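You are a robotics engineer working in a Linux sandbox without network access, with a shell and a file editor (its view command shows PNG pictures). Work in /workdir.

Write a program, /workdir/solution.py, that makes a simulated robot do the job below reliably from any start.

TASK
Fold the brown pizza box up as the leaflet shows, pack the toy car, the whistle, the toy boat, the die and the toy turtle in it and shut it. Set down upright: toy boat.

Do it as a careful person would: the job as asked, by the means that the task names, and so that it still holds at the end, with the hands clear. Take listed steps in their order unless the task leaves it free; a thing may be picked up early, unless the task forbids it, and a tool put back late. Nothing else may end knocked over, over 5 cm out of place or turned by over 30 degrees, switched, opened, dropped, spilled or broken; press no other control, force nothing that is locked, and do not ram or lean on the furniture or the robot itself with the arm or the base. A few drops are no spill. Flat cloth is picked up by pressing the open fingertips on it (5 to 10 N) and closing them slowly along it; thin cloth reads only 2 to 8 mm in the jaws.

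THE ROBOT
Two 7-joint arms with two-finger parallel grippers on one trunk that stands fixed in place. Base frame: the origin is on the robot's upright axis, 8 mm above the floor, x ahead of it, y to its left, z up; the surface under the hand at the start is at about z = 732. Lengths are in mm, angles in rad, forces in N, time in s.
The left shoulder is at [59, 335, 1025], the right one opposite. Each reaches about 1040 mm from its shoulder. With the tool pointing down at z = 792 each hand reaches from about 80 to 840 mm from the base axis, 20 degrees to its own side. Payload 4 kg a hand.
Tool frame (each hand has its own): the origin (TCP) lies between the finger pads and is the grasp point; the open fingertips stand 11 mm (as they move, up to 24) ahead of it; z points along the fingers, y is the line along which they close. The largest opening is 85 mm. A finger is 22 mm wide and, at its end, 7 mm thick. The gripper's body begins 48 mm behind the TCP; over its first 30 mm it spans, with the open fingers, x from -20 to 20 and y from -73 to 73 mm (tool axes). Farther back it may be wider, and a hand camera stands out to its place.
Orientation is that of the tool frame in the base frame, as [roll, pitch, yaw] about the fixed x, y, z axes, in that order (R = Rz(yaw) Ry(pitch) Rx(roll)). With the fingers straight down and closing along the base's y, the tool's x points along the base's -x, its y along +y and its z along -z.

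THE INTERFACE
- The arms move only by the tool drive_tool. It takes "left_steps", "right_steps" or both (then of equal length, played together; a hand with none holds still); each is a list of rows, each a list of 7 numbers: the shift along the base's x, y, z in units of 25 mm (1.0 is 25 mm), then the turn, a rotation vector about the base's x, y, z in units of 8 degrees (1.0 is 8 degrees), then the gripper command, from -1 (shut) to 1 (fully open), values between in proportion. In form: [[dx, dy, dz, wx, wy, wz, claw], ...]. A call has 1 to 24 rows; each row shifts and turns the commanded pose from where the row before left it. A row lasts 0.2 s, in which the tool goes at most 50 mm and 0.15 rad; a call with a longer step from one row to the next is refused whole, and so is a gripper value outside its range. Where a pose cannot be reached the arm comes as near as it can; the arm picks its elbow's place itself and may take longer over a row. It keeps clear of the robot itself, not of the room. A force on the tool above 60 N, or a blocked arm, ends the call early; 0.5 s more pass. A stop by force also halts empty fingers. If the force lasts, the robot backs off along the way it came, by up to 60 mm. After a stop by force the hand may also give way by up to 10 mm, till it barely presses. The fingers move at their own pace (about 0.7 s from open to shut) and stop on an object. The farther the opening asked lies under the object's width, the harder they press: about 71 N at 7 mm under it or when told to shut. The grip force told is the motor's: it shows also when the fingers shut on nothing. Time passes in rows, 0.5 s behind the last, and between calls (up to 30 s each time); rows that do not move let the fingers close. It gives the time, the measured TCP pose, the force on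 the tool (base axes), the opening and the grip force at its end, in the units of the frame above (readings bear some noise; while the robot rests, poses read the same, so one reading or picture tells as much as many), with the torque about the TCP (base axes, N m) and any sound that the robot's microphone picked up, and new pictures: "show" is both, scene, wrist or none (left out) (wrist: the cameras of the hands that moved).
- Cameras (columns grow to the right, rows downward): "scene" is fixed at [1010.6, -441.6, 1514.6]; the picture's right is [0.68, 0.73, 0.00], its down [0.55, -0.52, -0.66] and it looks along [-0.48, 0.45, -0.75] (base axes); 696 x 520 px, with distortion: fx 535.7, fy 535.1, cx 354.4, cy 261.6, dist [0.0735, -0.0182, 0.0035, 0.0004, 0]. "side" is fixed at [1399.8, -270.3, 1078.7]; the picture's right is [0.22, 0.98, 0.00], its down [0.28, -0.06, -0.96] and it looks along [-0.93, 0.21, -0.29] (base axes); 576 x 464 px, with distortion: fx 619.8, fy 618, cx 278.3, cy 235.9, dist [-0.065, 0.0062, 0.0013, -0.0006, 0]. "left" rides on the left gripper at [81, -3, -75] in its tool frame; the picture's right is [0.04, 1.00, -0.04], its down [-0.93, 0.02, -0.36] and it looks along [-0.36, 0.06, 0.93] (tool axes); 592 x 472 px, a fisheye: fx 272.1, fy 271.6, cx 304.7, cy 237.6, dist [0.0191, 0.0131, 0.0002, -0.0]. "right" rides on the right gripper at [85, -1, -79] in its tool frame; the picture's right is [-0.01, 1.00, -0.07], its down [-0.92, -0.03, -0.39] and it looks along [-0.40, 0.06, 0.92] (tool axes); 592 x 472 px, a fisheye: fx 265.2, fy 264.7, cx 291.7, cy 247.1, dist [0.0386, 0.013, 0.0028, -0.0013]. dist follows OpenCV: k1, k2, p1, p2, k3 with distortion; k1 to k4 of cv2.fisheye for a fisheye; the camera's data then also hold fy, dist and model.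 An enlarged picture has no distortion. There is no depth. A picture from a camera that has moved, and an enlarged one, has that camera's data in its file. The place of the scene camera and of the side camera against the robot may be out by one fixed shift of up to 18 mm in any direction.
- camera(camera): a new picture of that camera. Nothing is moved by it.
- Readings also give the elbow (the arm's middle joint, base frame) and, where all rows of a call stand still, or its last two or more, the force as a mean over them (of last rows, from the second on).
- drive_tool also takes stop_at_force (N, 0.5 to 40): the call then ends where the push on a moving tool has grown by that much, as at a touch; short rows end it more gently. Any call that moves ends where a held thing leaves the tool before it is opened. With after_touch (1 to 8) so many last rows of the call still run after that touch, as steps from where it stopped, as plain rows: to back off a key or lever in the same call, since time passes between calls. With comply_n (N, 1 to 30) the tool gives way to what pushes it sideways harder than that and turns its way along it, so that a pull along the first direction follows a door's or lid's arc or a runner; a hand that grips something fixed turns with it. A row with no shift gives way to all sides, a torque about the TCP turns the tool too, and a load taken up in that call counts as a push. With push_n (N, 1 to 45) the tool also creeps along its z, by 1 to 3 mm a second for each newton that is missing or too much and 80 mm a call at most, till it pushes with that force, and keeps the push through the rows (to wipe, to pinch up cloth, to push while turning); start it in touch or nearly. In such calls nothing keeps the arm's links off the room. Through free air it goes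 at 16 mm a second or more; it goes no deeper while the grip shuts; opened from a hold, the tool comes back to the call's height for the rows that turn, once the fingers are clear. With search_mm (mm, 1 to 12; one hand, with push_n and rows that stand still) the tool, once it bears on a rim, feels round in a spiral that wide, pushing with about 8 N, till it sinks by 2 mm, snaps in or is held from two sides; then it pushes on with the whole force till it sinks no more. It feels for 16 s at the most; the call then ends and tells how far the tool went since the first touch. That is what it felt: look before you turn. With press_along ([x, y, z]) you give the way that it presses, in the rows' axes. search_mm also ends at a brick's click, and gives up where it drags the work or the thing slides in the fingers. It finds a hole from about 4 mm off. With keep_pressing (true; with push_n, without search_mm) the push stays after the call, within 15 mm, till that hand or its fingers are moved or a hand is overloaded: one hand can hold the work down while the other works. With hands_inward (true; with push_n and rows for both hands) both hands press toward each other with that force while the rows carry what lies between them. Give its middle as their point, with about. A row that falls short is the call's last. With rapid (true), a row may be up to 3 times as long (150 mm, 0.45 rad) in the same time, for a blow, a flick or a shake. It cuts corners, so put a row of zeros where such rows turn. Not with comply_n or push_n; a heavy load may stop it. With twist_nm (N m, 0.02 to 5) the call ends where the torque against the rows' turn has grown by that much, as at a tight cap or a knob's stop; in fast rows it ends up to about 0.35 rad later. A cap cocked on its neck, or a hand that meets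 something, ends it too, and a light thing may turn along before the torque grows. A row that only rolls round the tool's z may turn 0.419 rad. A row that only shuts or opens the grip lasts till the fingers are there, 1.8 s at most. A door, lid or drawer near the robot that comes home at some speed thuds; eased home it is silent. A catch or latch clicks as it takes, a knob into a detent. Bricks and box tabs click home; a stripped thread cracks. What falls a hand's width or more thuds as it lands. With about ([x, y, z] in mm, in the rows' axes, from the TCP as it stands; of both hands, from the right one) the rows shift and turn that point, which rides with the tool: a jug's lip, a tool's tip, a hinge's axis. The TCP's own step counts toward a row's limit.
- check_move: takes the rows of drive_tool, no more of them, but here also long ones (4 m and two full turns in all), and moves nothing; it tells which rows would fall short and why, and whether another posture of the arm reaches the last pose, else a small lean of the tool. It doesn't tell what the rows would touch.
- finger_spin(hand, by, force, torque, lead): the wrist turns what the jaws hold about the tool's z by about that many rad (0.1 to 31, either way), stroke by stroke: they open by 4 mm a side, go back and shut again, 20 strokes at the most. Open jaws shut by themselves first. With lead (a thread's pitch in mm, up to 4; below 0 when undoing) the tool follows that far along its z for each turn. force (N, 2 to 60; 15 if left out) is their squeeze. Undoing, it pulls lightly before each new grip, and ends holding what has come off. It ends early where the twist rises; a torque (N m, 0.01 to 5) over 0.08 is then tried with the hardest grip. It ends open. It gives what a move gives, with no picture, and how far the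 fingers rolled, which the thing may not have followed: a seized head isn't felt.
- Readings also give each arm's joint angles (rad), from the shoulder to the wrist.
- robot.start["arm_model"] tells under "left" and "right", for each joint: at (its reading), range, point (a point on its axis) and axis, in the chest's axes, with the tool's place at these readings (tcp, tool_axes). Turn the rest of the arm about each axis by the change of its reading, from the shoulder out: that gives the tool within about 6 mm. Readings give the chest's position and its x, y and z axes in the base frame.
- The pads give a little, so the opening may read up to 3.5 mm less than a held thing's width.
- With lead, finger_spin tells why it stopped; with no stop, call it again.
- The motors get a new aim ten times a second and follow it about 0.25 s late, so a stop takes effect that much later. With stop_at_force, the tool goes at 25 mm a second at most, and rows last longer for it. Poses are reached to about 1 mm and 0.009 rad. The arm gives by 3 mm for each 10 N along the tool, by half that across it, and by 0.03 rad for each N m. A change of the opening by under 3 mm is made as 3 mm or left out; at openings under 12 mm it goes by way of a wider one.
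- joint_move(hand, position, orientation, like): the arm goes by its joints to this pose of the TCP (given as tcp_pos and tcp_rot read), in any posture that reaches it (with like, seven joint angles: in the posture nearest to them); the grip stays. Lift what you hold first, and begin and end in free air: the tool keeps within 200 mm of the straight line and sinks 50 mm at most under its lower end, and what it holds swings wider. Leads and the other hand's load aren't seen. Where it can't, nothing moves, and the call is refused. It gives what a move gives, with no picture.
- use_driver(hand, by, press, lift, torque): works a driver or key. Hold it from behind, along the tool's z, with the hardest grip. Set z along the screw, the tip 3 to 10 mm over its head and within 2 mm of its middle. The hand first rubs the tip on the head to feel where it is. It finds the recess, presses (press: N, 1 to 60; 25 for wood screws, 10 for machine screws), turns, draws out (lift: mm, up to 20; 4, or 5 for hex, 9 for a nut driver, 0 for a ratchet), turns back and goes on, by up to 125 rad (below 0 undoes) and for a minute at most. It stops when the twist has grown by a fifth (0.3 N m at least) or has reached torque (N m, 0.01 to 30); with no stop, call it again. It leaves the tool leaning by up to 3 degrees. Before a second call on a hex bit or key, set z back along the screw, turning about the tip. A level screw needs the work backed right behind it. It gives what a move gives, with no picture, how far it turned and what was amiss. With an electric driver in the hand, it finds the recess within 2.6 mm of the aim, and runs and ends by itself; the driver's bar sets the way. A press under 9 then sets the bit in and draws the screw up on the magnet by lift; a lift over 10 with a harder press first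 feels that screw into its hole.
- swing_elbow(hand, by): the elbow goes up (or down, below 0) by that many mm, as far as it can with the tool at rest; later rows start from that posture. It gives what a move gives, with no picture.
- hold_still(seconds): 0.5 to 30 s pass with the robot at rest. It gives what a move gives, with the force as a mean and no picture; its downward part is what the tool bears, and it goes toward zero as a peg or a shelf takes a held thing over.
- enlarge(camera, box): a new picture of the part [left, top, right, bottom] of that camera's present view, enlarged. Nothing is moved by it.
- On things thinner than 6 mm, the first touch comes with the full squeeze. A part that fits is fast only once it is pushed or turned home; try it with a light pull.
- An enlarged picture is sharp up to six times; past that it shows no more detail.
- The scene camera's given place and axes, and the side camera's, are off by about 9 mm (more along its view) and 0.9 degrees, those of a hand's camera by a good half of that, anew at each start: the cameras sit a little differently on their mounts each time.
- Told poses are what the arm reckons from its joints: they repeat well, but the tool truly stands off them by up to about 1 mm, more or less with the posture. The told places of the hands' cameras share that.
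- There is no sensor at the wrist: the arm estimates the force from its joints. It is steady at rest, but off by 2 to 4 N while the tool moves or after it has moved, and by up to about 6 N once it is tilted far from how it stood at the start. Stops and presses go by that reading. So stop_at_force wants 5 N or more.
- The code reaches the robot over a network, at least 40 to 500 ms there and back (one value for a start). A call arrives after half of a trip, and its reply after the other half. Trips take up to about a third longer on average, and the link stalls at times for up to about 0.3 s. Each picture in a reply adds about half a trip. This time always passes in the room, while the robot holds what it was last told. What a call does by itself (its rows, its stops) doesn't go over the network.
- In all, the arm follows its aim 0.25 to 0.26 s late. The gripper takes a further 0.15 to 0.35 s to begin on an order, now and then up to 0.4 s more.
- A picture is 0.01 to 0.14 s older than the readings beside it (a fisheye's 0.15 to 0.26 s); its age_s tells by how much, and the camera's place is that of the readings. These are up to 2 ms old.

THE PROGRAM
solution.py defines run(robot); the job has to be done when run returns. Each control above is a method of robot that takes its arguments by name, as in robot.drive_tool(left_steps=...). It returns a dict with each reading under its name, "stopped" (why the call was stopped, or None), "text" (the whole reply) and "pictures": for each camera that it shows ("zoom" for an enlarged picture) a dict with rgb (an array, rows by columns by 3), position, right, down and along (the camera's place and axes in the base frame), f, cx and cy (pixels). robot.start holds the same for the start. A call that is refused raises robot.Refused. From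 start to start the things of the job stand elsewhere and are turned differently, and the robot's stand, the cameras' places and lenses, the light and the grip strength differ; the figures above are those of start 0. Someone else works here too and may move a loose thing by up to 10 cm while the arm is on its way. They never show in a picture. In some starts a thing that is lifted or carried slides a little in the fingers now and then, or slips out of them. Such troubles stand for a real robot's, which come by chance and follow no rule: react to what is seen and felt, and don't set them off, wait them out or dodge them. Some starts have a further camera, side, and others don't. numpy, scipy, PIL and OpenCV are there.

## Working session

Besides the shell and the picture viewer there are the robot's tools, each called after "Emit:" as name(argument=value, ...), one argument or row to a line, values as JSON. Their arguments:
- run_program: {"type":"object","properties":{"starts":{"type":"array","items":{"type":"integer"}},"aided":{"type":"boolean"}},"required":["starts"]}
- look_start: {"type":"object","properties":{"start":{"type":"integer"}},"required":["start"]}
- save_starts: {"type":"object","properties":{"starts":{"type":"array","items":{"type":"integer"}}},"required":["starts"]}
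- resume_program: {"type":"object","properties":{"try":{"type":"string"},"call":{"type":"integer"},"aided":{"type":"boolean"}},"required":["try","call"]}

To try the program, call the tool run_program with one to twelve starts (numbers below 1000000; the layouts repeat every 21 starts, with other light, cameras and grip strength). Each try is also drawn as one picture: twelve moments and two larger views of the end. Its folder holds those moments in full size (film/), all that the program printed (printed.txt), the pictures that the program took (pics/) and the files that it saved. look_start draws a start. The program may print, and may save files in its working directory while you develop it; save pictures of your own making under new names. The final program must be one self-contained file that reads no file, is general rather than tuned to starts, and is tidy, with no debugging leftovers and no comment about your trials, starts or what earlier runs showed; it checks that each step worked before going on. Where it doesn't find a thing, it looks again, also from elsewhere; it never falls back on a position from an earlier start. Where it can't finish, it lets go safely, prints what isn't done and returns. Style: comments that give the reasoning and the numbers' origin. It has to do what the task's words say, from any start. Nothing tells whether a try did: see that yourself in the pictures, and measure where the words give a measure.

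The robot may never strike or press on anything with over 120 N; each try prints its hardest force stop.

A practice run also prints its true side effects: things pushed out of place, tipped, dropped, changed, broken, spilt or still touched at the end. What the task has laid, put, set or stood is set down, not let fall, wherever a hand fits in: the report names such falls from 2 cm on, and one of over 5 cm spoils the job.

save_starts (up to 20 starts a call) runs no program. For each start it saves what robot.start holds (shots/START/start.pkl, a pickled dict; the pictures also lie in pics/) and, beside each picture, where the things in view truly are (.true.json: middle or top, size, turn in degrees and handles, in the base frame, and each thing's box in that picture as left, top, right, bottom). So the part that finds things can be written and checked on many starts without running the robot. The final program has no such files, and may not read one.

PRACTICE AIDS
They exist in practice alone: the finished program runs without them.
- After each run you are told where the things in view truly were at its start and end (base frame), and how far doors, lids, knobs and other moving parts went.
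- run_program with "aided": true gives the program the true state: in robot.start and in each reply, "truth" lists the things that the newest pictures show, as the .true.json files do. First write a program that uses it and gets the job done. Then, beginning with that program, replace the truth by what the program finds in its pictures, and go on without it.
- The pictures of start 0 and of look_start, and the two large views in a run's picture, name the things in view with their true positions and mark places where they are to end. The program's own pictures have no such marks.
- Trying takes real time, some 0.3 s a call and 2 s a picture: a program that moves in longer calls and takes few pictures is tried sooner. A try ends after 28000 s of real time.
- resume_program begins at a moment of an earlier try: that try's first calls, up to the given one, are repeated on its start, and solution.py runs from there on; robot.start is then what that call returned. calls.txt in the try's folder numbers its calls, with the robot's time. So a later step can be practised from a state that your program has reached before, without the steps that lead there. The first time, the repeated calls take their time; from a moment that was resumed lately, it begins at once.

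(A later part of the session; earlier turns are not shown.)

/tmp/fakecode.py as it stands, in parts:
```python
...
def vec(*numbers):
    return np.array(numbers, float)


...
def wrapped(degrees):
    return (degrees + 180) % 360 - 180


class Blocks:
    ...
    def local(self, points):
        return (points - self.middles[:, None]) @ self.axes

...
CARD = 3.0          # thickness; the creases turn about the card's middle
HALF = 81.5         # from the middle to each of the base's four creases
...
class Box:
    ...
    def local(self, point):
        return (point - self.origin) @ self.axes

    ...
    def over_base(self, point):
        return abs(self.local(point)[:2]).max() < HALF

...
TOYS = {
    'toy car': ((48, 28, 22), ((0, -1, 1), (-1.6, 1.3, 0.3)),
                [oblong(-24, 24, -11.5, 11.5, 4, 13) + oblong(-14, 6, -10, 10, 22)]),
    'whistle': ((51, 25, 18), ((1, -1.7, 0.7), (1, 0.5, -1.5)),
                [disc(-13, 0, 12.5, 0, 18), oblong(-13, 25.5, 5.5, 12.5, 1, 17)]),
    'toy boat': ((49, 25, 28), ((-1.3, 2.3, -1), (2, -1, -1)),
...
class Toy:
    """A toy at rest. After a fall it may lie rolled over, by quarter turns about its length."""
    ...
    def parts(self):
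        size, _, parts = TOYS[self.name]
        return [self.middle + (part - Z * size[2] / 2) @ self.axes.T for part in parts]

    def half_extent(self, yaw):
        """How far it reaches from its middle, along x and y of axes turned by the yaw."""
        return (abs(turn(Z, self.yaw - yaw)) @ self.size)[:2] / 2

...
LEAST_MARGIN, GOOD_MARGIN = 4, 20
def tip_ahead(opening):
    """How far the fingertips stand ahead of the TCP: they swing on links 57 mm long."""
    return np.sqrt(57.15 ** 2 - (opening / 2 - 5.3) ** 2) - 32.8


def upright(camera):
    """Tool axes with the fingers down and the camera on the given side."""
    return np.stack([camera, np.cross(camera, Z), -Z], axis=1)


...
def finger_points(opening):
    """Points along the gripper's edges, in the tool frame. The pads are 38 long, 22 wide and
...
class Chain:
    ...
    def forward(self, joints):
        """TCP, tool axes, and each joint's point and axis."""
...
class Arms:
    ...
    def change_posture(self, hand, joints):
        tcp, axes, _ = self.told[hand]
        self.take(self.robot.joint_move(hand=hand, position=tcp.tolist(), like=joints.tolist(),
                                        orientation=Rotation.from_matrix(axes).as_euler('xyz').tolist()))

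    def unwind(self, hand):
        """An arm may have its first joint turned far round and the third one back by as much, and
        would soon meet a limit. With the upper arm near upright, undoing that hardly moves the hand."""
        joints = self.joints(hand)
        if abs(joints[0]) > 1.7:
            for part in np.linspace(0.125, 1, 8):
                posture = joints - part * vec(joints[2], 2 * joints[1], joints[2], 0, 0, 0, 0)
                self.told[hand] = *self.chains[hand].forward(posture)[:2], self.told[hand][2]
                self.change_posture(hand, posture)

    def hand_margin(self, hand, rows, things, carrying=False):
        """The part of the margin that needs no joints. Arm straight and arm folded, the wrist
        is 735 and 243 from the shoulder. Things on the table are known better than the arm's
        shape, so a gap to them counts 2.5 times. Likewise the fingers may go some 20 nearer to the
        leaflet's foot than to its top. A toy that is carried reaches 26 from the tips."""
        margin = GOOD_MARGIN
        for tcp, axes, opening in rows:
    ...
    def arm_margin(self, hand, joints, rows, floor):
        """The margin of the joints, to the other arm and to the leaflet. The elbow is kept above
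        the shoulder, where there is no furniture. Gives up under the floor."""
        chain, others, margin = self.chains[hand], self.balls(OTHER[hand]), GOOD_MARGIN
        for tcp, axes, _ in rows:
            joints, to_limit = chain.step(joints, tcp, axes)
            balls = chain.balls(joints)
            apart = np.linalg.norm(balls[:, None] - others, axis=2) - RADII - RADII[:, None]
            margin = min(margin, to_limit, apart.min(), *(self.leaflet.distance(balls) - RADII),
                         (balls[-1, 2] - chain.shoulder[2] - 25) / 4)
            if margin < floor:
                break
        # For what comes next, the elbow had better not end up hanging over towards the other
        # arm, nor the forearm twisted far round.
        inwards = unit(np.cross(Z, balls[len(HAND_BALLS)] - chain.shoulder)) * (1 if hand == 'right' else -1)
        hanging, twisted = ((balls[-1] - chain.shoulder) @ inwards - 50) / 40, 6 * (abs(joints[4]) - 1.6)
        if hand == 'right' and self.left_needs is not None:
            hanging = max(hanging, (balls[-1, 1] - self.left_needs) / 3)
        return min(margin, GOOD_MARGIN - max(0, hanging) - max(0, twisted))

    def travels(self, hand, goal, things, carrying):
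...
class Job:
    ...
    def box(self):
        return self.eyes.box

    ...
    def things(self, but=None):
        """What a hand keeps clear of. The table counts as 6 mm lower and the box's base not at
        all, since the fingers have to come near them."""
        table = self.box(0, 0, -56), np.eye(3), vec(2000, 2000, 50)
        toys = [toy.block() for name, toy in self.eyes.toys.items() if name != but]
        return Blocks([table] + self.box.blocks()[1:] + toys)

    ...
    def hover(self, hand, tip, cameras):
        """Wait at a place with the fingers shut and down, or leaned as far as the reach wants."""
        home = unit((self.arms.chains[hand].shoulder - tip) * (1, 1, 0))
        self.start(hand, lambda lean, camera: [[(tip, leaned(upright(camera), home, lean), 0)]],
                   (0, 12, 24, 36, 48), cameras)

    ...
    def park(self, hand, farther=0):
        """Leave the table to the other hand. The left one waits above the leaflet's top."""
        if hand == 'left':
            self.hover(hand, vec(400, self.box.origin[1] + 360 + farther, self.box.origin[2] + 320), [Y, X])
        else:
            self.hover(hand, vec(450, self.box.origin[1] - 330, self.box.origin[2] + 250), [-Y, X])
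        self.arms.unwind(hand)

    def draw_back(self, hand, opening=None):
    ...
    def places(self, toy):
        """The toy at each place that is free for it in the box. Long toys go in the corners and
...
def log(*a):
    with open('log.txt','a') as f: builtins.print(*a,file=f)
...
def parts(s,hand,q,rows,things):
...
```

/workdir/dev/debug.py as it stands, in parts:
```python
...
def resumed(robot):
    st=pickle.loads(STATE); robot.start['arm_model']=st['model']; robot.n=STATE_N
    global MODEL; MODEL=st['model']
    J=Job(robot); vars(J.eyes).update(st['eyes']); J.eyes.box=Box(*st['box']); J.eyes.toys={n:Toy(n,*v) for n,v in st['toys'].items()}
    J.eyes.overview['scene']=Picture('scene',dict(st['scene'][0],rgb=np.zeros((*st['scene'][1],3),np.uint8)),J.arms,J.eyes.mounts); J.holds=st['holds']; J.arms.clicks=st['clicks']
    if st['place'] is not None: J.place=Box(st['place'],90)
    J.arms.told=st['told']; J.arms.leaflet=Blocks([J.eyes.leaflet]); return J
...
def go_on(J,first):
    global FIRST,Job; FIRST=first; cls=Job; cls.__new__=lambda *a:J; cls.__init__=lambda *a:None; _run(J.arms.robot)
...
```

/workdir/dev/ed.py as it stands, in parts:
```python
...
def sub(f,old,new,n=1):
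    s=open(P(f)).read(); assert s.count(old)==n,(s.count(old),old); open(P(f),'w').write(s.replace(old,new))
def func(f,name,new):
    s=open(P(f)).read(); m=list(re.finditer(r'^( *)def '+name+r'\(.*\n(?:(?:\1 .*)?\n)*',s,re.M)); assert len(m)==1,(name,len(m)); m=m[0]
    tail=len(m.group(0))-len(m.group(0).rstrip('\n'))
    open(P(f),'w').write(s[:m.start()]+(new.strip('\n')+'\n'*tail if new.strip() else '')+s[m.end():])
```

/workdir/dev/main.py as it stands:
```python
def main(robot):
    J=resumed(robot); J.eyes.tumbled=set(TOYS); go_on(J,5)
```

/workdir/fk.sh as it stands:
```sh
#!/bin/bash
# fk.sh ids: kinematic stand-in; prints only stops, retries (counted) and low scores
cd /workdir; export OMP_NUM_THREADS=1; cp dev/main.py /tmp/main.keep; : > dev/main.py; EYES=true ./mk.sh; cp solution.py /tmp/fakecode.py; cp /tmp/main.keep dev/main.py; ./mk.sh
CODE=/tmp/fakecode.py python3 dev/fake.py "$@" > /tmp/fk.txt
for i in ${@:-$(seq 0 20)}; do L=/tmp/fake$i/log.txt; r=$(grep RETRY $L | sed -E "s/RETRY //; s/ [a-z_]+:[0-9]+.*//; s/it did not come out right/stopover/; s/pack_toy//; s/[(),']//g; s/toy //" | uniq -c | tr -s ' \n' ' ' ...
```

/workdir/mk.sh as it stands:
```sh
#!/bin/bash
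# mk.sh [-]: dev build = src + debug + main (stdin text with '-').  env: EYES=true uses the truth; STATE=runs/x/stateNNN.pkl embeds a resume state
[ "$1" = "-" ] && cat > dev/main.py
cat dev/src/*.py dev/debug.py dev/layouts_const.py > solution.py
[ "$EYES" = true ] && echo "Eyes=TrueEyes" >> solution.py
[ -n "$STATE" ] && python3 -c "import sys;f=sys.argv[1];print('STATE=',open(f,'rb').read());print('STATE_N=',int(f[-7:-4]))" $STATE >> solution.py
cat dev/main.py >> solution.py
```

```bash
cd /workdir/dev; cat ed.py; python3 - <<'E'
from ed import *
sub('c','''    def unwind(self, hand):
        """An arm may have its first joint turned far round and the third one back by as much, and
        would soon meet a limit. With the upper arm near upright, undoing that hardly moves the hand."""
        joints = self.joints(hand)
        if abs(joints[0]) > 1.7:
            for part in np.linspace(0.125, 1, 8):
                posture = joints - part * vec(joints[2], 2 * joints[1], joints[2], 0, 0, 0, 0)
                self.told[hand] = *self.chains[hand].forward(posture)[:2], self.told[hand][2]
                self.change_posture(hand, posture)
''','''    def unwind(self, hand):
        """Shoulder or wrist may have got bent backwards and turned half round, and would soon meet
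        a limit. Undoing that hardly moves the hand for the shoulder, and swings it out and up for
        the wrist. Gives whether there was anything to undo."""
        joints = self.joints(hand)
        if abs(joints[0]) > 1.7:
            wound = vec(joints[2], 2 * joints[1], joints[2], 0, 0, 0, 0)
        elif abs(joints[4]) > 1.7 and joints[5] < 0:
            wound = vec(0, 0, 0, 0, np.pi * np.sign(joints[4]), 2 * joints[5], 0)
        else:
            return False
        for part in np.linspace(1 / 9, 1, 9):
            self.told[hand] = *self.chains[hand].forward(joints - part * wound)[:2], self.told[hand][2]
            self.change_posture(hand, joints - part * wound)
        return True
''')
sub('c','''        return min(margin, GOOD_MARGIN - max(0, hanging) - max(0, twisted))
''','''        unhandy = max(0, hanging) + max(0, twisted)
        return min(margin, GOOD_MARGIN - min(unhandy, 13 + unhandy / 30))   # that alone rules no route out
''')
sub('e','''        self.arms.unwind(hand)
''','''        if self.arms.unwind(hand):
            self.hover(hand, tip, cameras)
''')
sub('e','''            self.hover(hand, vec(400, self.box.origin[1] + 360 + farther, self.box.origin[2] + 320), [Y, X])
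        else:
            self.hover(hand, vec(450, self.box.origin[1] - 330, self.box.origin[2] + 250), [-Y, X])
''','''            tip, cameras = vec(400, self.box.origin[1] + 360 + farther, self.box.origin[2] + 320), [Y, X]
        else:
            tip, cameras = vec(450, self.box.origin[1] - 330, self.box.origin[2] + 250), [-Y, X]
        self.hover(hand, tip, cameras)
''')
E
cd ..; ./fk.sh; ./fk.sh $(seq 100 120) $(seq 200 220)
```

```text
"""tiny helper: sub(file, old, new); func(file, name, newtext) replaces a def (any indent)"""
import re
def P(f): return f if f.startswith('/') else '/workdir/dev/'+({'a':'src/a_head.py','b':'src/b_box.py','c':'src/c_arms.py','d':'src/d_eyes.py','e':'src/e_job.py'}.get(f,f))
def sub(f,old,new,n=1):
    s=open(P(f)).read(); assert s.count(old)==n,(s.count(old),old); open(P(f),'w').write(s.replace(old,new))
def func(f,name,new):
    s=open(P(f)).read(); m=list(re.finditer(r'^( *)def '+name+r'\(.*\n(?:(?:\1 .*)?\n)*',s,re.M)); assert len(m)==1,(name,len(m)); m=m[0]
    tail=len(m.group(0))-len(m.group(0).rstrip('\n'))
    open(P(f),'w').write(s[:m.start()]+(new.strip('\n')+'\n'*tail if new.strip() else '')+s[m.end():])

100 STOP: 12 die the right hand has no clear way | 108 STOP: 12 turtle stopover | 205 STOP: 12 turtle stopover | 206: 1 turtle stopover | 207: 1 turtle stopover | 215 STOP: 12 car the right hand has no clear way | 
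```

```bash
cd /workdir; for i in 100 108 205 215 519; do echo == $i; grep TOYS /tmp/fake$i/log.txt | head -1 | sed 's/array//g' | cut -c1-260;  grep -B7 -m1 "RETRY" /tmp/fake$i/log.txt | sed -E 's/err.*oF \[[^]]*\]//'| cut -c1-200; done
```

```text
== 100
TOYS {'toy car': (([339.4, -24.6]), 104), 'whistle': (([523.2,  69.3]), 215), 'toy boat': (([934.8, -13.2]), 248), 'die': (([911.5,  88.6]), 181), 'toy turtle': (([584.9,  76.8]), 359)}
  [216] hover<park l [360.  181.6 320. ]  g 0 [ 0.8  0.1  0.5  1.7 -0.1  1.4 -1.8]
   plan hover<park left score 20 rank 1 rows 1 swing 0 cpu 0.0
   plan grasp die right inf score 20 cpu 0
   plan FAILED take_toy<pack_toy right the right hand has no clear way
   plan FAILED drag_clear<take_toy right the right hand has no clear way
       why 62 work far=-3@12 /13 travel far=4@9 /10 arm elb=-2@17 j4=7@22 /23
       why 58 work far=-3@12 /13 travel far=4@23 /24 arm elb=-2@31 j4=6@36 /37
RETRY pack_toy ('die',) the right hand has no clear way pack_toy:2008 > take_toy:1990 > drag_clear:1973
== 108
TOYS {'toy car': (([334. ,  89.5]), 86), 'whistle': (([826.5, -13.9]), 322), 'toy boat': (([767.5, 129.5]), 360), 'die': (([754.4, -44.5]), 80), 'toy turtle': (([527.2, 103.2]), 82)}
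  [208] carry<pack_toy r [143.3  48.   64. ]  g 30.0 [ 0.8  0.9  0.2  1.1 -0.2  1.1 -2.3]
   plan carry<pack_toy right score 20 rank 1 rows 3 swing 0 cpu 0.0
  [209] pack_toy<pack r [143.3  48.   14. ]  g 30.0 [ 0.8  1.   0.2  1.1 -0.2  1.  -2.3]
  [210] pack_toy<pack r [143.3  48.    2. ]  g 30.0 [ 0.8  1.   0.2  1.1 -0.2  1.  -2.3]
  [211] pack_toy<pack r [143.3  48.    2. ]  g 39.0 [ 0.8  1.   0.2  1.1 -0.2  1.  -2.3]
  [212] pack_toy<pack r [143.3  48.   64. ]  g 39.0 [ 0.8  0.9  0.2  1.1 -0.2  1.1 -2.3]
   packed toy turtle [167.1  58.8]
RETRY pack_toy ('toy turtle',) it did not come out right 
== 205
TOYS {'toy car': (([491.7, -16.8]), 323), 'whistle': (([326.6, -28.5]), 309), 'toy boat': (([583.8,  -2.8]), 173), 'die': (([ 840.3, -167. ]), 359), 'toy turtle': (([783.9, -35.7]), 136)}
  [211] carry<pack_toy l [ 113.1 -144.3   67.8]  g 30.0 [ 0.6  1.1  0.1  0.8 -0.2  0.9  0.3]
   plan carry<pack_toy left score 20 rank 1 rows 5 swing 0 cpu 0.0
  [212] pack_toy<pack l [ 113.1 -144.3   17.8]  g 30.0 [ 0.6  1.1  0.   0.9 -0.2  0.8  0.3]
  [213] pack_toy<pack l [ 113.1 -144.3    5.8]  g 30.0 [ 0.6  1.2  0.   0.9 -0.2  0.8  0.3]
  [214] pack_toy<pack l [ 113.1 -144.3    5.8]  g 39.0 [ 0.6  1.2  0.   0.9 -0.2  0.8  0.3]
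  [215] pack_toy<pack l [ 113.1 -144.3   67.8]  g 39.0 [ 0.6  1.1  0.1  0.8 -0.2  0.9  0.3]
   packed toy turtle [141.3 175.3]
RETRY pack_toy ('toy turtle',) it did not come out right 
== 215
TOYS {'toy car': (([913.3,  90.9]), 358), 'whistle': (([579.7,  64.4]), 28), 'toy boat': (([331.1,  99.9]), 79), 'die': (([809.1, -23.6]), 284), 'toy turtle': (([913.1, -33.4]), 122)}
  [160] hover<park l [360.  179.8 320. ]  g 0 [ 0.8  0.1  0.5  1.7 -0.1  1.4 -1.8]
   plan hover<park left score 20 rank 1 rows 12 swing 0 cpu 0.0
   plan grasp  car right inf score 20 cpu 0
   plan FAILED take_toy<pack_toy right the right hand has no clear way
   plan FAILED drag_clear<take_toy right the right hand has no clear way
       why 63 work far=-14@12 leaf1=15@5 /13 travel far=-2@17 fing=0@0 /18 arm j4=-13@29 elb=-12@24 leaf1=15@23 /31
       why 59 work far=-14@12 leaf0=15@5 /13 travel far=-2@20 fing=1@1 /21 arm j4=-16@33 elb=-11@27 leaf0=15@26 /34
RETRY pack_toy ('toy car',) the right hand has no clear way pack_toy:2008 > take_toy:1990 > drag_clear:1973
== 519
TOYS {'toy car': (([ 332.3, -124.6]), 184), 'whistle': (([501. ,  42.9]), 23), 'toy boat': (([850. ,  62.2]), 195), 'die': (([790.5,  12.8]), 126), 'toy turtle': (([696.8,  39.5]), 212)}
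   plan hover<park left score 20 rank 1 rows 1 swing 0 cpu 0.0
   plan grasp boat right inf score 20 cpu 0
   plan FAILED take_toy<pack_toy right the right hand has no clear way
  [216] drag_clear<take_toy r [ 229.2 -275.4   92.5]  g 0 [ 0.5  1.1 -0.   0.9 -0.   0.4  2.7]
   plan drag_clear<take_toy right score 11 rank 5 rows 8 swing 4 cpu 0.1
  [217] drag_clear<take_toy r [ 229.2 -275.4   40.5]  g 0 [ 0.5  1.2 -0.   0.9 -0.   0.3  2.7]
  [218] drag_clear<take_toy r [ 240.2 -294.5   92.5]  g 0 [ 0.5  1.2  0.   0.8 -0.   0.5  2.7]
RETRY pack_toy ('toy boat',) the right hand has no clear way pack_toy:1999 > take_toy:1979
```

```bash
cd /workdir; for i in 108 205 206 207; do echo == $i; grep -E "packed|pack_toy<pack .* g|plan grasp" /tmp/fake$i/log.txt | sed -E 's/err.*oF \[[^]]*\]//' | awk '/plan grasp/{g=$3" "$4" "$5} /pack_toy<pack/{p=$0} /packed/{print g, p, $0}' | head -5 | cut -c1-200; done; grep -n -A75 "^TOYS" dev/src/*.py | cut -d- -f3- | head -100
```

```text
== 108
car right 0   [167] pack_toy<pack r [40. 44. 67.]  g 37.0 [ 0.3  0.9 -0.5  1.3  0.4  1.  -0.8]    packed toy car [54. 61.]
stle left 28   [178] pack_toy<pack l [ 31.5 -23.7  72.2]  g 34.0 [ 0.5  0.9 -0.5  1.5  1.1  0.8  1.6]    packed whistle [44. 61.]
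boat left 51   [189] pack_toy<pack l [-41.1 -42.6  70.9]  g 34.0 [ 0.7  1.   0.1  0.9 -0.2  1.  -2.1]    packed toy boat [64. 61.]
die right 10   [201] pack_toy<pack r [-26.    5.4  68.9]  g 33.0 [-0.   0.9 -0.8  1.5  0.9  1.   2. ]    packed die [38. 12.]
rtle right 40   [212] pack_toy<pack r [143.3  48.   64. ]  g 39.0 [ 0.8  0.9  0.2  1.1 -0.2  1.1 -2.3]    packed toy turtle [167.1  58.8]
== 205
car right 0   [170] pack_toy<pack r [40. 44. 67.]  g 37.0 [-0.3  1.1 -1.2  1.6  1.1  1.3  2. ]    packed toy car [54. 61.]
stle right 0   [180] pack_toy<pack r [ 41.5 -19.5  67. ]  g 34.0 [-0.2  1.1 -1.2  1.4  1.1  1.3  2.1]    packed whistle [54. 61.]
boat right 21   [190] pack_toy<pack r [-39.5 -42.6  69. ]  g 34.0 [-0.4  0.9 -0.9  1.6  0.9  1.   0.7]    packed toy boat [64. 61.]
die right 20   [203] pack_toy<pack r [-26.    3.9  70.8]  g 33.0 [ 0.1  0.6 -0.2  2.   0.6  0.3  2.3]    packed die [38. 12.]
rtle left 60   [215] pack_toy<pack l [ 113.1 -144.3   67.8]  g 39.0 [ 0.6  1.1  0.1  0.8 -0.2  0.9  0.3]    packed toy turtle [141.3 175.3]
== 206
car right 28   [172] pack_toy<pack r [ 30.  -34.2  72.2]  g 37.0 [ 1.   0.8  0.5  1.6 -0.1  0.4 -0.6]    packed toy car [44. 61.]
stle left 85   [187] pack_toy<pack l [-29.2 -43.2  76.6]  g 34.0 [ 1.1  0.9  0.5  1.7  1.2  0.2 -2.1]    packed whistle [44. 61.]
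boat right 10   [199] pack_toy<pack r [41.5 45.1 68.9]  g 34.0 [ 0.5  1.  -0.2  1.1  0.1  1.3 -0.6]    packed toy boat [54. 61.]
die right 0   [209] pack_toy<pack r [-0. 48. 67.]  g 33.0 [ 0.3  0.9 -0.6  1.4  0.5  1.   0.7]    packed die [12. 53.]
rtle left 81   [219] pack_toy<pack l [ 127.  -142.5   70. ]  g 39.0 [ 0.4  0.9 -0.   1.3  0.2  0.7 -0.1]    packed toy turtle [150.4 172.6]
== 207
car right 0   [178] pack_toy<pack r [40. 44. 67.]  g 37.0 [-0.1  1.  -1.   1.5  0.9  1.2  2. ]    packed toy car [54. 61.]
stle right 0   [188] pack_toy<pack r [ 41.5 -19.5  67. ]  g 34.0 [-0.   1.1 -1.   1.2  0.9  1.3  2.2]    packed whistle [54. 61.]
boat right 0   [200] pack_toy<pack r [-41.5  43.5  67. ]  g 34.0 [-0.2  1.  -1.   1.6  0.9  1.1  2.1]    packed toy boat [54. 61.]
die right 0   [210] pack_toy<pack r [-0.  7. 67.]  g 33.0 [-0.   0.9 -0.7  1.4  0.6  1.   0.8]    packed die [12. 12.]
rtle left 84   [221] pack_toy<pack l [  51.4 -157.    71.6]  g 39.0 [ 0.1  1.2 -0.5  1.1 -0.3  0.6 -1.9]    packed toy turtle [ 83.  183.3]
dev/src/b_box.py:109:TOYS = {
    'toy car': ((48, 28, 22), ((0, -1, 1), (-1.6, 1.3, 0.3)),
                [oblong(-24, 24, -11.5, 11.5, 4, 13) + oblong(-14, 6, -10, 10, 22)]),
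    'whistle': ((51, 25, 18), ((1, -1.7, 0.7), (1, 0.5, -1.5)),
                [disc(-13, 0, 12.5, 0, 18), oblong(-13, 25.5, 5.5, 12.5, 1, 17)]),
    'toy boat': ((49, 25, 28), ((-1.3, 2.3, -1), (2, -1, -1)),
                 [oblong(-24.5, 0, -12.5, 12.5, 3, 12) + disc(8, 0, 12.5, 3, 12) + [(24.5, 0, 12)],
                  oblong(-18, 2, -8, 8, 12, 21)]),
    'die': ((24, 24, 24), ((-0.4, -0.9, 1.3), (2, -1.7, -0.3)), [oblong(-11.5, 11.5, -11.5, 11.5, 1, 23)]),
    'toy turtle': ((44, 30, 20), ((-1, 1, 0), (0, 1, -1)),
                   [disc(-5, 0, 15, 4, 10) + disc(-5, 0, 7, 20), disc(16, 0, 5.5, 5, 11)]
                   + [disc(x, y, 4, 1, 5) for x in (7, -16) for y in (11.5, -11.5)]),
}


class Toy:
    """A toy at rest. After a fall it may lie rolled over, by quarter turns about its length."""

    def __init__(self, name, foot, yaw, roll=0):
        self.name, self.foot, self.yaw, self.roll = name, foot, yaw, roll
        self.axes, self.size = turn(Z, yaw) @ turn(X, roll), abs(turn(X, roll)) @ TOYS[name][0]
        self.middle = foot + Z * self.size[2] / 2
        self.capsized = name == 'toy boat' and roll != 0

    def parts(self):
        size, _, parts = TOYS[self.name]
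        return [self.middle + (part - Z * size[2] / 2) @ self.axes.T for part in parts]

    def half_extent(self, yaw):
        """How far it reaches from its middle, along x and y of axes turned by the yaw."""
        return (abs(turn(Z, self.yaw - yaw)) @ self.size)[:2] / 2

    def shift_to(self, other):
        """How far off a finger aimed at this toy would meet the other. Its ends count alike."""
        alike = 4 if self.name == 'die' else 2
        return (np.linalg.norm(other.foot - self.foot) + abs(wrapped(alike * (other.yaw - self.yaw))) / alike / 4
                + 5 * (other.axes[:, 2] @ self.axes[:, 2] < 0.5))

    def gripped(self, axes):
        """The toy once pads with these tool axes have turned it square to them."""
        return Toy(self.name, self.foot, self.yaw + wrapped(4 * (heading(axes[:, 1]) - self.yaw)) / 4, self.roll)

    def carried(self, grip, pose):
        """The toy once a hand that took it in the one pose has set it down in the other."""
        about = pose[1] @ grip[1].T
        axes, middle = about @ self.axes, pose[0] + about @ (self.middle - grip[0])
        roll = 90 * round(heading((axes[2, 2], axes[2, 1])) / 90)
        return Toy(self.name, middle + self.foot - self.middle, heading(axes[:, 0]), roll)

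    def block(self):
        return self.middle, turn(Z, self.yaw), self.size / 2


def leaflet_block(foot, yaw):
    """The leaflet, 420 by 306, leans back on a stand at 60 degrees from the middle of its foot."""
    axes = turn(Z, yaw) @ turn(X, 60)
    return foot + 153 * axes[:, 1], axes, vec(210, 153, 0)
```

```bash
cd /workdir; cat dev/fake.py | head -70; grep -E "packed|pack_toy<pack .* g|plan grasp|why" /tmp/fake108/log.txt | sed -E 's/err.*oF \[[^]]*\]//' | awk '/rtle/{f=1} f' | head -24 | cut -c1-170
```

```text
"""kinematic stand-in: python3 dev/fake.py [-v] starts...  runs solution.py without physics"""
import sys,pickle,runpy,os,traceback,copy,numpy as np
from scipy.spatial.transform import Rotation as Rot
sys.path.insert(0,'/workdir/dev')
import lib3
CODE=open(os.environ.get('CODE','/workdir/solution.py')).read()
class Fake:
    class Refused(Exception): pass
    def __init__(s,i):
        import json
        s.start=pickle.load(open(f'/workdir/shots/{i}/start.pkl','rb')); T={}
        for j,c in [(j,c) for j in ((i+21)%42,i) for c in ('scene','side','left','right')]:
            f=f'/workdir/shots/{j}/pics/000_{c}.true.json'
            if os.path.exists(f): T.update({t['name']:t for t in json.load(open(f))['things']})
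        T.setdefault('box leaflet',dict(name='box leaflet',centre=[600,165,870],yaw=0))
        s.start['truth']=list(T.values()); s.d=dict(s.start); s.calls=0; s.held=0
        s.ch={h:lib3.Chain(s.start['arm_model'][h],s.d['chest position'],s.d['chest axes']) for h in lib3.HANDS}
    def reply(s,t,text=''):
        s.calls+=1; s.d.update(clock=s.d['clock']+t+0.3,text=text,stopped=None); return dict(s.d)
    def drive_tool(s,left_steps=None,right_steps=None,**kw):
        text=''
        for h,rows in (('left',left_steps),('right',right_steps)):
            if not rows: continue
            n=len(rows); assert n<=24
            p=np.array(s.d[h+'_tcp_pos']); R=lib3.rpy(s.d[h+'_tcp_rot']); q=np.array(s.d[h+'_joint angles'])
            for r in np.array(rows):
                assert np.linalg.norm(r[:3])<=2.0001 and np.linalg.norm(r[3:6])*np.radians(8)<=0.1501,r
                p=p+25*r[:3]; R=Rot.from_rotvec(r[3:6]*np.radians(8)).as_matrix()@R
                q,m=s.ch[h].step(q,p,R)
                if m<0: text='out of reach'
            s.d.update({h+'_tcp_pos':p.tolist(),h+'_tcp_rot':Rot.from_matrix(R).as_euler('xyz').tolist(),h+'_joint angles':q.tolist(),h+'_opening':(r[6]+1)*42.5 or s.held})
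            if r[6]>-1: s.held=0
        for h in lib3.HANDS: s.d[h+'_contact_force']=[0,0,30]
        r=s.reply(0.2*n+0.5,text)
        if kw.get('stop_at_force',99)<10: r['stopped']='force'
        return r
    def joint_move(s,hand,position,orientation,like):
        s.d.update({hand+'_joint angles':like,hand+'_tcp_pos':position,hand+'_tcp_rot':orientation}); return s.reply(0.7)
    def hold_still(s,seconds): return s.reply(seconds)
    def camera(s,camera): return s.reply(0)
    def enlarge(s,camera,box): return s.reply(0)
def one(i):
    os.makedirs(f'/tmp/fake{i}',exist_ok=True); os.chdir(f'/tmp/fake{i}'); open('log.txt','w').close(); r=Fake(i%100); err='ok'
    try:
        ns={'print':lambda *a:open('log.txt','a').write('why STOPPED\n')}; exec(compile(CODE,'solution.py','exec'),ns); ns['SEED']=i*(i>99)
        def pinch(self,hand,lo,hi,what,pose=None):
            w=pose and pose[2]; self.arms.follow(hand,[pose],carrying=True) if pose else self.arms.grip(hand,0)
            self.arms.clicks+=2
            if hi>30: self.arms.reading[hand+'_opening']=r.held=w
        ns['Job'].pinch=pinch; ns['run'](r)
    except Exception as e:
        tb=traceback.extract_tb(e.__traceback__); err=repr(e)+' '+' > '.join(f'{f.name}:{f.lineno}' for f in tb[3:] if f.name not in('prepare','start','play'))
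    L=[l.strip() for l in open('log.txt') if ' plan' in l]; err+=''.join(['\n    '+l.strip() for l in open('log.txt') if l.strip().startswith(('RETRY','why'))][:3])
    import re
    low=[' '.join(l.split()[1:5]).replace(' score','') for l in L if 'FAILED' in l or float(re.search(r'score (\S+)',l).group(1))<9]
    cpu=sum(float(l.split()[-1]) for l in L if 'cpu' in l)
    return f"{i} {r.d['clock']:.0f}s {r.calls} calls cpu {cpu:.0f} {err} | {'; '.join(low)}"+('\n'+'\n'.join(L) if '-v' in sys.argv else '')
if __name__=='__main__':
    from multiprocessing import Pool
    S=[int(a) for a in sys.argv[1:] if a[0]!='-'] or range(21)
    with Pool(2) as p:
        for t in p.imap(one,S): print(t,flush=True)
   plan grasp rtle right 40 score 20 cpu 0
  [209] pack_toy<pack r [143.3  48.   14. ]  g 30.0 [ 0.8  1.   0.2  1.1 -0.2  1.  -2.3]
  [210] pack_toy<pack r [143.3  48.    2. ]  g 30.0 [ 0.8  1.   0.2  1.1 -0.2  1.  -2.3]
  [211] pack_toy<pack r [143.3  48.    2. ]  g 39.0 [ 0.8  1.   0.2  1.1 -0.2  1.  -2.3]
  [212] pack_toy<pack r [143.3  48.   64. ]  g 39.0 [ 0.8  0.9  0.2  1.1 -0.2  1.1 -2.3]
   packed toy turtle [167.1  58.8]
   packed toy turtle [167.1  58.8]
   plan grasp rtle right 40 score 20 cpu 0
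  [222] pack_toy<pack r [141.5 -40.4  14. ]  g 30.0 [ 0.5  1.2 -0.3  0.7  0.3  1.3  0.7]
  [223] pack_toy<pack r [141.5 -40.4   2. ]  g 30.0 [ 0.5  1.2 -0.3  0.7  0.3  1.3  0.7]
  [224] pack_toy<pack r [141.5 -40.4   2. ]  g 39.0 [ 0.5  1.2 -0.3  0.7  0.3  1.3  0.7]
  [225] pack_toy<pack r [141.5 -40.4  64. ]  g 39.0 [ 0.5  1.2 -0.4  0.6  0.3  1.4  0.7]
   packed toy turtle [165.3  65.2]
   packed toy turtle [165.3  65.2]
   plan grasp rtle right 40 score 20 cpu 0
  [235] pack_toy<pack r [141.5 -40.4  14. ]  g 30.0 [ 0.5  1.2 -0.4  0.7  0.4  1.3  0.7]
  [236] pack_toy<pack r [141.5 -40.4   2. ]  g 30.0 [ 0.5  1.2 -0.4  0.7  0.4  1.3  0.7]
  [237] pack_toy<pack r [141.5 -40.4   2. ]  g 39.0 [ 0.5  1.2 -0.4  0.7  0.4  1.3  0.7]
  [238] pack_toy<pack r [141.5 -40.4  64. ]  g 39.0 [ 0.5  1.2 -0.4  0.6  0.4  1.4  0.7]
   packed toy turtle [165.3  65.2]
   packed toy turtle [165.3  65.2]
   plan grasp rtle right 40 score 20 cpu 0
  [248] pack_toy<pack r [141.5 -40.4  14. ]  g 30.0 [ 0.5  1.2 -0.4  0.7  0.4  1.3  0.7]
  [249] pack_toy<pack r [141.5 -40.4   2. ]  g 30.0 [ 0.5  1.2 -0.4  0.7  0.4  1.3  0.7]
```

```bash
cd /workdir; cat > /tmp/dbg_tail.py <<'E'
_pt=Job.pack_toy
def pack_toy(s,name):
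    if name=='toy turtle':
        log('BOXAT',s.box.origin,s.box.yaw,s.eyes.leaflet_foot,s.box.folds)
        for n,t in s.eyes.toys.items(): log('T',n,s.box.local(t.foot),t.half_extent(s.box.yaw))
        toy=s.eyes.toys[name]; things=s.things(name)
        for goal in s.places(toy):
            for cam in (1,-1):
                axes=upright(cam*goal.axes[:,0]); p=goal.foot+2*Z-axes[:,2]*tip_ahead(39)
                pts=p+finger_points(39)@axes.T
                d=np.linalg.norm(np.maximum(0,abs(things.local(pts))-things.halves[:,None]),axis=2)
                log('P',s.box.local(goal.foot),goal.half_extent(s.box.yaw),cam,parts(s.arms,'right',None,[(p,axes,39)],things),np.unravel_index(d.argmin(),d.shape)[0],s.box.local(pts[d.min(0).argmin()]))
        raise KeyError
    _pt(s,name)
Job.pack_toy=pack_toy
E
cat /tmp/fakecode.py /tmp/dbg_tail.py > /tmp/fc2.py; CODE=/tmp/fc2.py OMP_NUM_THREADS=1 python3 dev/fake.py 108 >/dev/null; grep -E "^(BOXAT|T |P )" /tmp/fake108/log.txt | sort -u | cut -c1-250
```

```text
BOXAT [587.2 -76.  741. ] 90 [654.6 159.9 741. ] {'base': 0.0, 'front': 90, 'rim': 83, 'inner': 97, 'back': 38, 'lid': 0.0, 'flap': 62, ('side', 1): 89.5, ('side', -1): 89.5, ('front ear', 1): 89.5, ('front ear', -1): 89.5, ('back ear', 1): 89.5, ('b
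P [-22.  53.   3.] [22. 15.] -1 (0, 'fing=0@0 /1') 12 [-33.  80.  37.]
P [-22.  53.   3.] [22. 15.] 1 (0, 'fing=0@0 /1') 12 [-33.  80.  37.]
P [-32.  53.   3.] [22. 15.] -1 (0, 'fing=0@0 /1') 12 [-43.  80.  37.]
P [-32.  53.   3.] [22. 15.] 1 (0, 'fing=0@0 /1') 12 [-43.  80.  37.]
P [-42.  45.   3.] [22. 15.] -1 (0, 'fing=0@0 /1') 18 [-31.  18.   5.]
P [-42.  45.   3.] [22. 15.] 1 (0, 'fing=0@0 /1') 18 [-31.  18.   5.]
P [-42.  53.   3.] [22. 15.] -1 (1, 'fing=1@0 /1') 12 [-53.  80.  37.]
P [-42.  53.   3.] [22. 15.] 1 (1, 'fing=1@0 /1') 12 [-53.  80.  37.]
T die [-26.    7.    3.5] [12. 12.]
T toy boat [-39.5 -41.5   3.5] [24.5 12.5]
T toy car [40.  44.   3.5] [14. 24.]
T toy turtle [179.2  60.    0. ] [23.8 17.8]
T whistle [ 31.5 -28.5   3.5] [12.5 25.5]
```

```bash
cd /workdir/dev; python3 - <<'E'
from ed import *
func('e','places','''    def places(self, toy):
        """The toy at each place that is free for it in the box. Long toys go in the corners, which
        lie 12 mm inside the wings and the back wall, and 15 mm behind the flap, as that is bent
        inwards when it goes in. The die goes amid the toys that are in, which leaves the last
        corner free. The last toy may go anywhere."""
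        box, middle = self.box, vec(0, 7)
        others = [(box.local(other.foot)[:2] - middle, other.half_extent(box.yaw))
                  for other in self.eyes.toys.values()
                  if other.name != toy.name and abs(box.local(other.foot)).max() < HALF]
        amid = sum(at for at, _ in others) / max(1, len(others))
        spins = sorted((wrapped(box.yaw + quarter - toy.yaw) for quarter in (0, 90, 180, 270)), key=abs)
        halves = {spin: toy.half_extent(box.yaw - spin) for spin in spins}
        corners = [(corner * (reach - halves[spin]), spin) for reach in ((64, 61), (54, 61), (64, 53), (44, 61))
                   for spin in spins for corner in itertools.product((1, -1), repeat=2)]
        anywhere = sorted(((cell * ((64, 61) - halves[spin]), spin) for spin in spins
                           for cell in itertools.product(np.linspace(-1, 1, 9), repeat=2)),
                          key=lambda choice: round(np.linalg.norm(choice[0] - amid)))
        for place, spin in anywhere if toy.name == 'die' else corners + anywhere * (len(others) == 4):
            if all((abs(place - at) - halves[spin] - extent).max() > 5 for at, extent in others):
                yield Toy(toy.name, box(*middle + place, CARD), toy.yaw + spin, toy.roll)
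''')
E
cd ..; grep -n "^HALF\|HALF =" dev/src/*.py | head -3; time ./fk.sh; ./fk.sh $(seq 100 120) $(seq 200 220) $(seq 300 320); grep -oE "cpu [0-9]+" /tmp/fk.txt | sort -k2 -n | tail -3
```

```text
dev/src/b_box.py:6:HALF = 81.5         # from the middle to each of the base's four creases
9: 1 turtle stopover | 12 STOP: 12 turtle stopover | 
100 STOP: 12 die the right hand has no clear way | 112 STOP: 12 turtle stopover | 206: 1 turtle stopover | 215 STOP: 6 car the right hand has no clear way 1 turtle stopover 6 car the right hand has no clear way | 217 STOP: 12 turtle stopover | 309 STOP: 12 turtle stopover | 312 STOP: 12 turtle stopover | 317 STOP: 12 turtle stopover | 
cpu 14
cpu 14
cpu 16
real	1m28.225s
user	2m50.596s
sys	0m0.498s
```

```bash
cd /workdir; cat /tmp/fakecode.py /tmp/dbg_tail.py > /tmp/fc2.py; CODE=/tmp/fc2.py OMP_NUM_THREADS=1 python3 dev/fake.py 12 217 309 >/dev/null; for i in 12 217 309; do echo == $i; grep -E "^(T |P )" /tmp/fake$i/log.txt | grep -v "] -1" | sort -u | cut -c1-150 | head -30; done; sed -n 1,105p dev/src/b_box.py
```

```text
== 12
P [-0.  16.8  3. ] [15. 22.] 1 (0, 'fing=0@0 /1') 15 [27.  27.8  5. ]
P [-0.  26.5  3. ] [15. 22.] 1 (0, 'fing=0@0 /1') 15 [27.  37.5  5. ]
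P [-0.  36.2  3. ] [15. 22.] 1 (0, 'fing=0@0 /1') 15 [27.  25.3  5. ]
P [-0.  36.2  3. ] [15. 22.] 1 (0, 'fing=0@0 /1') 15 [27.  47.3  5. ]
P [-0.  7.  3.] [15. 22.] 1 (4, 'fing=4@0 /1') 18 [-27.  -4.   5.]
P [-0. 46.  3.] [15. 22.] 1 (0, 'fing=0@0 /1') 15 [27. 35.  5.]
P [-0. 46.  3.] [15. 22.] 1 (0, 'fing=0@0 /1') 15 [27. 57.  5.]
P [10.5 -4.5  3. ] [22. 15.] 1 (0, 'fing=0@0 /1') 16 [ -0.5 -31.5   5. ]
P [10.5 -4.5  3. ] [22. 15.] 1 (0, 'fing=0@0 /1') 16 [ 21.5 -31.5   5. ]
P [21.  -4.5  3. ] [22. 15.] 1 (0, 'fing=0@0 /1') 15 [ 10.  -31.5   5. ]
P [21.  -4.5  3. ] [22. 15.] 1 (0, 'fing=0@0 /1') 15 [ 32.  -31.5   5. ]
P [31.5 -4.5  3. ] [22. 15.] 1 (0, 'fing=0@0 /1') 15 [ 20.5 -31.5   5. ]
P [31.5 -4.5  3. ] [22. 15.] 1 (0, 'fing=0@0 /1') 15 [ 42.5 -31.5   5. ]
P [42.  -4.5  3. ] [22. 15.] 1 (0, 'fing=0@0 /1') 15 [31.  22.5  5. ]
P [42.  -4.5  3. ] [22. 15.] 1 (0, 'fing=0@0 /1') 15 [53.  22.5  5. ]
T die [-39.  -17.5   3.5] [12. 12.]
T toy boat [-41.5  43.5   3.5] [12.5 24.5]
T toy car [40.  44.   3.5] [14. 24.]
T toy turtle [186.  103.8   0. ] [23.4 26.4]
T whistle [ 18.5 -41.5   3.5] [25.5 12.5]
== 217
T die [-26.   43.7   3.5] [12. 12.]
T toy boat [ 39.5 -33.5   3.5] [24.5 12.5]
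T toy car [-30.  -30.    3.5] [14. 24.]
T toy turtle [163.5 259.2   0. ] [22.8 16.2]
T whistle [41.5 42.5  3.5] [12.5 25.5]
== 309
P [-0.  16.8  3. ] [15. 22.] 1 (0, 'fing=0@0 /1') 15 [27.  27.8  5. ]
P [-0.  26.5  3. ] [15. 22.] 1 (0, 'fing=0@0 /1') 15 [27.  37.5  5. ]
P [-0.  36.2  3. ] [15. 22.] 1 (0, 'fing=0@0 /1') 15 [27.  25.3  5. ]
P [-0.  36.2  3. ] [15. 22.] 1 (0, 'fing=0@0 /1') 15 [27.  47.3  5. ]
P [-0. 46.  3.] [15. 22.] 1 (0, 'fing=0@0 /1') 15 [27. 35.  5.]
P [-0. 46.  3.] [15. 22.] 1 (0, 'fing=0@0 /1') 15 [27. 57.  5.]
P [-49.  -12.5   3. ] [15. 22.] 1 (0, 'fing=0@0 /1') 18 [-22.  -23.5   5. ]
P [-49.  -22.3   3. ] [15. 22.] 1 (0, 'fing=0@0 /1') 18 [-22.  -33.3   5. ]
P [-49. -24.   3.] [15. 22.] 1 (0, 'fing=0@0 /1') 18 [-22. -35.   5.]
P [-49. -32.   3.] [15. 22.] 1 (0, 'fing=0@0 /1') 18 [-22. -21.   5.]
T die [-13.  -29.8   3.5] [12. 12.]
T toy boat [-41.5  43.5   3.5] [12.5 24.5]
T toy car [40.  44.   3.5] [14. 24.]
T toy turtle [  27.4 -313.5    0. ] [22.5 26.1]
T whistle [ 41.5 -28.5   3.5] [12.5 25.5]
# ---------------------------------------------------------------------------------------
# The box. Its frame lies on the table under the middle of its base: x across, y to the
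# lid, z up. The figures are measured on the die-cut blank.

CARD = 3.0          # thickness; the creases turn about the card's middle
HALF = 81.5         # from the middle to each of the base's four creases
SIDE_EDGE = 122.7   # from the middle to a flat side's outer edge
WALL = 41.2         # a wall, from its crease to its top
EAR = 78.0          # from the middle to the ears' creases
RIM = 6.8           # the strip between front wall and inner wall
FRONT = -78.0       # the middle of the finished double front wall
LID = 153.3         # from the lid's crease to the flap's
WING = 77.0         # from the middle to a wing's crease


def mirrored(outline):
    return [(-x, y) for x, y in reversed(outline)]


def whole(right_half):
    return right_half + mirrored(right_half)


def cut_blank():
    """Each panel: its parent, a point on its crease, the way out from there, its outline."""
    panels = {
        'base': (None, None, None, whole([(HALF, -HALF), (HALF, HALF)])),
        'front': ('base', -HALF * Y, -Y, whole([(83, -122.6), (83, -HALF)])),
        'rim': ('front', -122.6 * Y, -Y, whole([(78.5, -129.4), (78.5, -122.6)])),
        'inner': ('rim', -129.4 * Y, -Y, whole([(28, -167.4), (29, -170.4), (61, -170.4), (62, -167.4),
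                                                (76, -167.4), (78.5, -129.4)])),
        'back': ('base', HALF * Y, Y, whole([(HALF, HALF), (HALF, 122.8)])),
        'lid': ('back', 122.8 * Y, Y, whole([(WING, 122.8), (WING, 276.1)])),
        'flap': ('lid', 276.1 * Y, Y, whole([(72, 276.1), (61, 308.4)])),
    }
    pairs = {
        'side': ('base', HALF * X, X, [(HALF, -EAR), (SIDE_EDGE, -EAR), (SIDE_EDGE, EAR), (HALF, EAR)]),
        'front ear': ('side', -EAR * Y, -Y, [(84.5, -EAR), (84.5, -130.4), (110.5, -130.4),
                                             (120.6, -110.4), (120.6, -EAR)]),
        'back ear': ('side', EAR * Y, Y, [(120.6, EAR), (120.6, 107.6), (110.5, 127.6),
                                          (84.5, 127.6), (84.5, EAR)]),
        'wing': ('lid', WING * X, X, [(WING, 129.5), (84, 131), (92, 137), (100, 147.5),
                                      (110, 166), (110, 256.5), (WING, 270)]),
    }
    for (name, (parent, crease, out, outline)), side in itertools.product(pairs.items(), (1, -1)):
        flip = vec(side, 1, 1)
        panels[name, side] = ((parent, side) if parent in pairs else parent, crease * flip,
                              out * flip, outline if side > 0 else mirrored(outline))
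    return panels


PANELS = cut_blank()


class Box:
    """Where the box stands and how far each crease is folded (0 is flat)."""

    def __init__(self, origin, yaw, folds=None):
        self.origin, self.yaw = np.array(origin, float), yaw
        self.axes = turn(Z, yaw)
        self.x, self.y = self.axes[:, 0], self.axes[:, 1]
        self.folds = dict(folds or dict.fromkeys(PANELS, 0.0))

    def __call__(self, x, y, z):
        return self.origin + self.axes @ (x, y, z)

    def local(self, point):
        return (point - self.origin) @ self.axes

    def shift_to(self, other):
        """How far the walls have to move, at most, to stand like the other box's."""
        return np.linalg.norm(other.origin - self.origin) + HALF * np.linalg.norm(other.x - self.x)

    def over_base(self, point):
        return abs(self.local(point)[:2]).max() < HALF

    def floor_under(self, point):
        return vec(*point[:2], self.origin[2] + CARD * self.over_base(point))

    def frames(self):
        """For each panel, the turn and shift that take it from the flat blank into the room."""
        frames = {'base': (self.axes, self.origin)}
        for name, (parent, crease, out, _) in PANELS.items():
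            if parent:
                axes, shift = frames[parent]
                fold, pivot = turn(np.cross(out, Z), self.folds[name]), crease + CARD / 2 * Z
                frames[name] = axes @ fold, shift + axes @ (pivot - fold @ pivot)
        return frames

    def blocks(self):
        blocks = []
        for name, (axes, shift) in self.frames().items():
            low, high = np.min(PANELS[name][3], axis=0), np.max(PANELS[name][3], axis=0)
            blocks.append((shift + axes @ vec(*(low + high), CARD) / 2, axes,
                           vec(*(high - low), CARD) / 2))
        return blocks


def oblong(x0, x1, y0, y1, *heights):
    return list(itertools.product((x0, x1), (y0, y1), heights))


def disc(x, y, radius, *heights):
    return [(x + radius * c, y + radius * s, z) for c, s in map(cos_sin, range(0, 360, 30)) for z in heights]
```

```bash
cd /workdir/dev; python3 - <<'E'
from ed import *
func('e','places','''    def places(self, toy):
        """The toy at each place that is free for it in the box. Long toys go in the corners, which
        lie 12 mm inside the wings and the back wall, and 15 mm behind the flap, as that is bent
        inwards when it goes in. The die goes near the middle, and leaves room for a toy and the
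        fingers in a corner that is still empty."""
        box, middle = self.box, vec(0, 7)
        taken = [(box.local(other.foot)[:2] - middle, other.half_extent(box.yaw))
                 for other in self.eyes.toys.values() if other.name != toy.name and box.over_base(other.foot)]
        corners = vec((1, 1), (1, -1), (-1, 1), (-1, -1))
        spins = sorted((wrapped(box.yaw + quarter - toy.yaw) for quarter in (0, 90, 180, 270)), key=abs)

        def free(spots, half):
            for at, extent in taken:
                spots = spots[(abs(spots - at) - half - extent).max(axis=1) > 4]
            return spots

        if toy.name == 'die':
            taken += [(corner * (39, 36), 26) for corner in corners
                      if not any((corner * at > 0).all() for at, _ in taken)]
            spots = free(vec(*itertools.product(range(-48, 49, 4), repeat=2)), toy.size[:2] / 2)
            choices = itertools.product(sorted(spots, key=np.linalg.norm), spins)
        else:
            halves = [toy.half_extent(box.yaw - spin) for spin in spins]
            choices = ((spot, spin) for reach in ((64, 61), (54, 61), (64, 53), (44, 61))
                       for spin, half in zip(spins, halves) for spot in free(corners * (reach - half), half))
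        return (Toy(toy.name, box(*middle + spot, CARD), toy.yaw + spin, toy.roll) for spot, spin in choices)
''')
E
cd ..; time ./fk.sh; ./fk.sh $(seq 100 120) $(seq 200 220) $(seq 300 320); grep -oE "cpu [0-9]+" /tmp/fk.txt | sort -k2 -n | tail -3
```

```text
100 STOP: 12 die the right hand has no clear way | 207: 1 turtle stopover | 215 STOP: 6 car the right hand has no clear way 1 turtle stopover 6 car the right hand has no clear way | 
cpu 6
cpu 6
cpu 6
real	1m18.688s
user	2m28.705s
sys	0m0.427s
```

```bash
cd /workdir; STATE=runs/068_start2024/state656.pkl ./mk.sh - <<'E'
def main(robot):
    J=resumed(robot); J.eyes.tumbled=set(TOYS); go_on(J,10)
E
```

```text
(no output)
```

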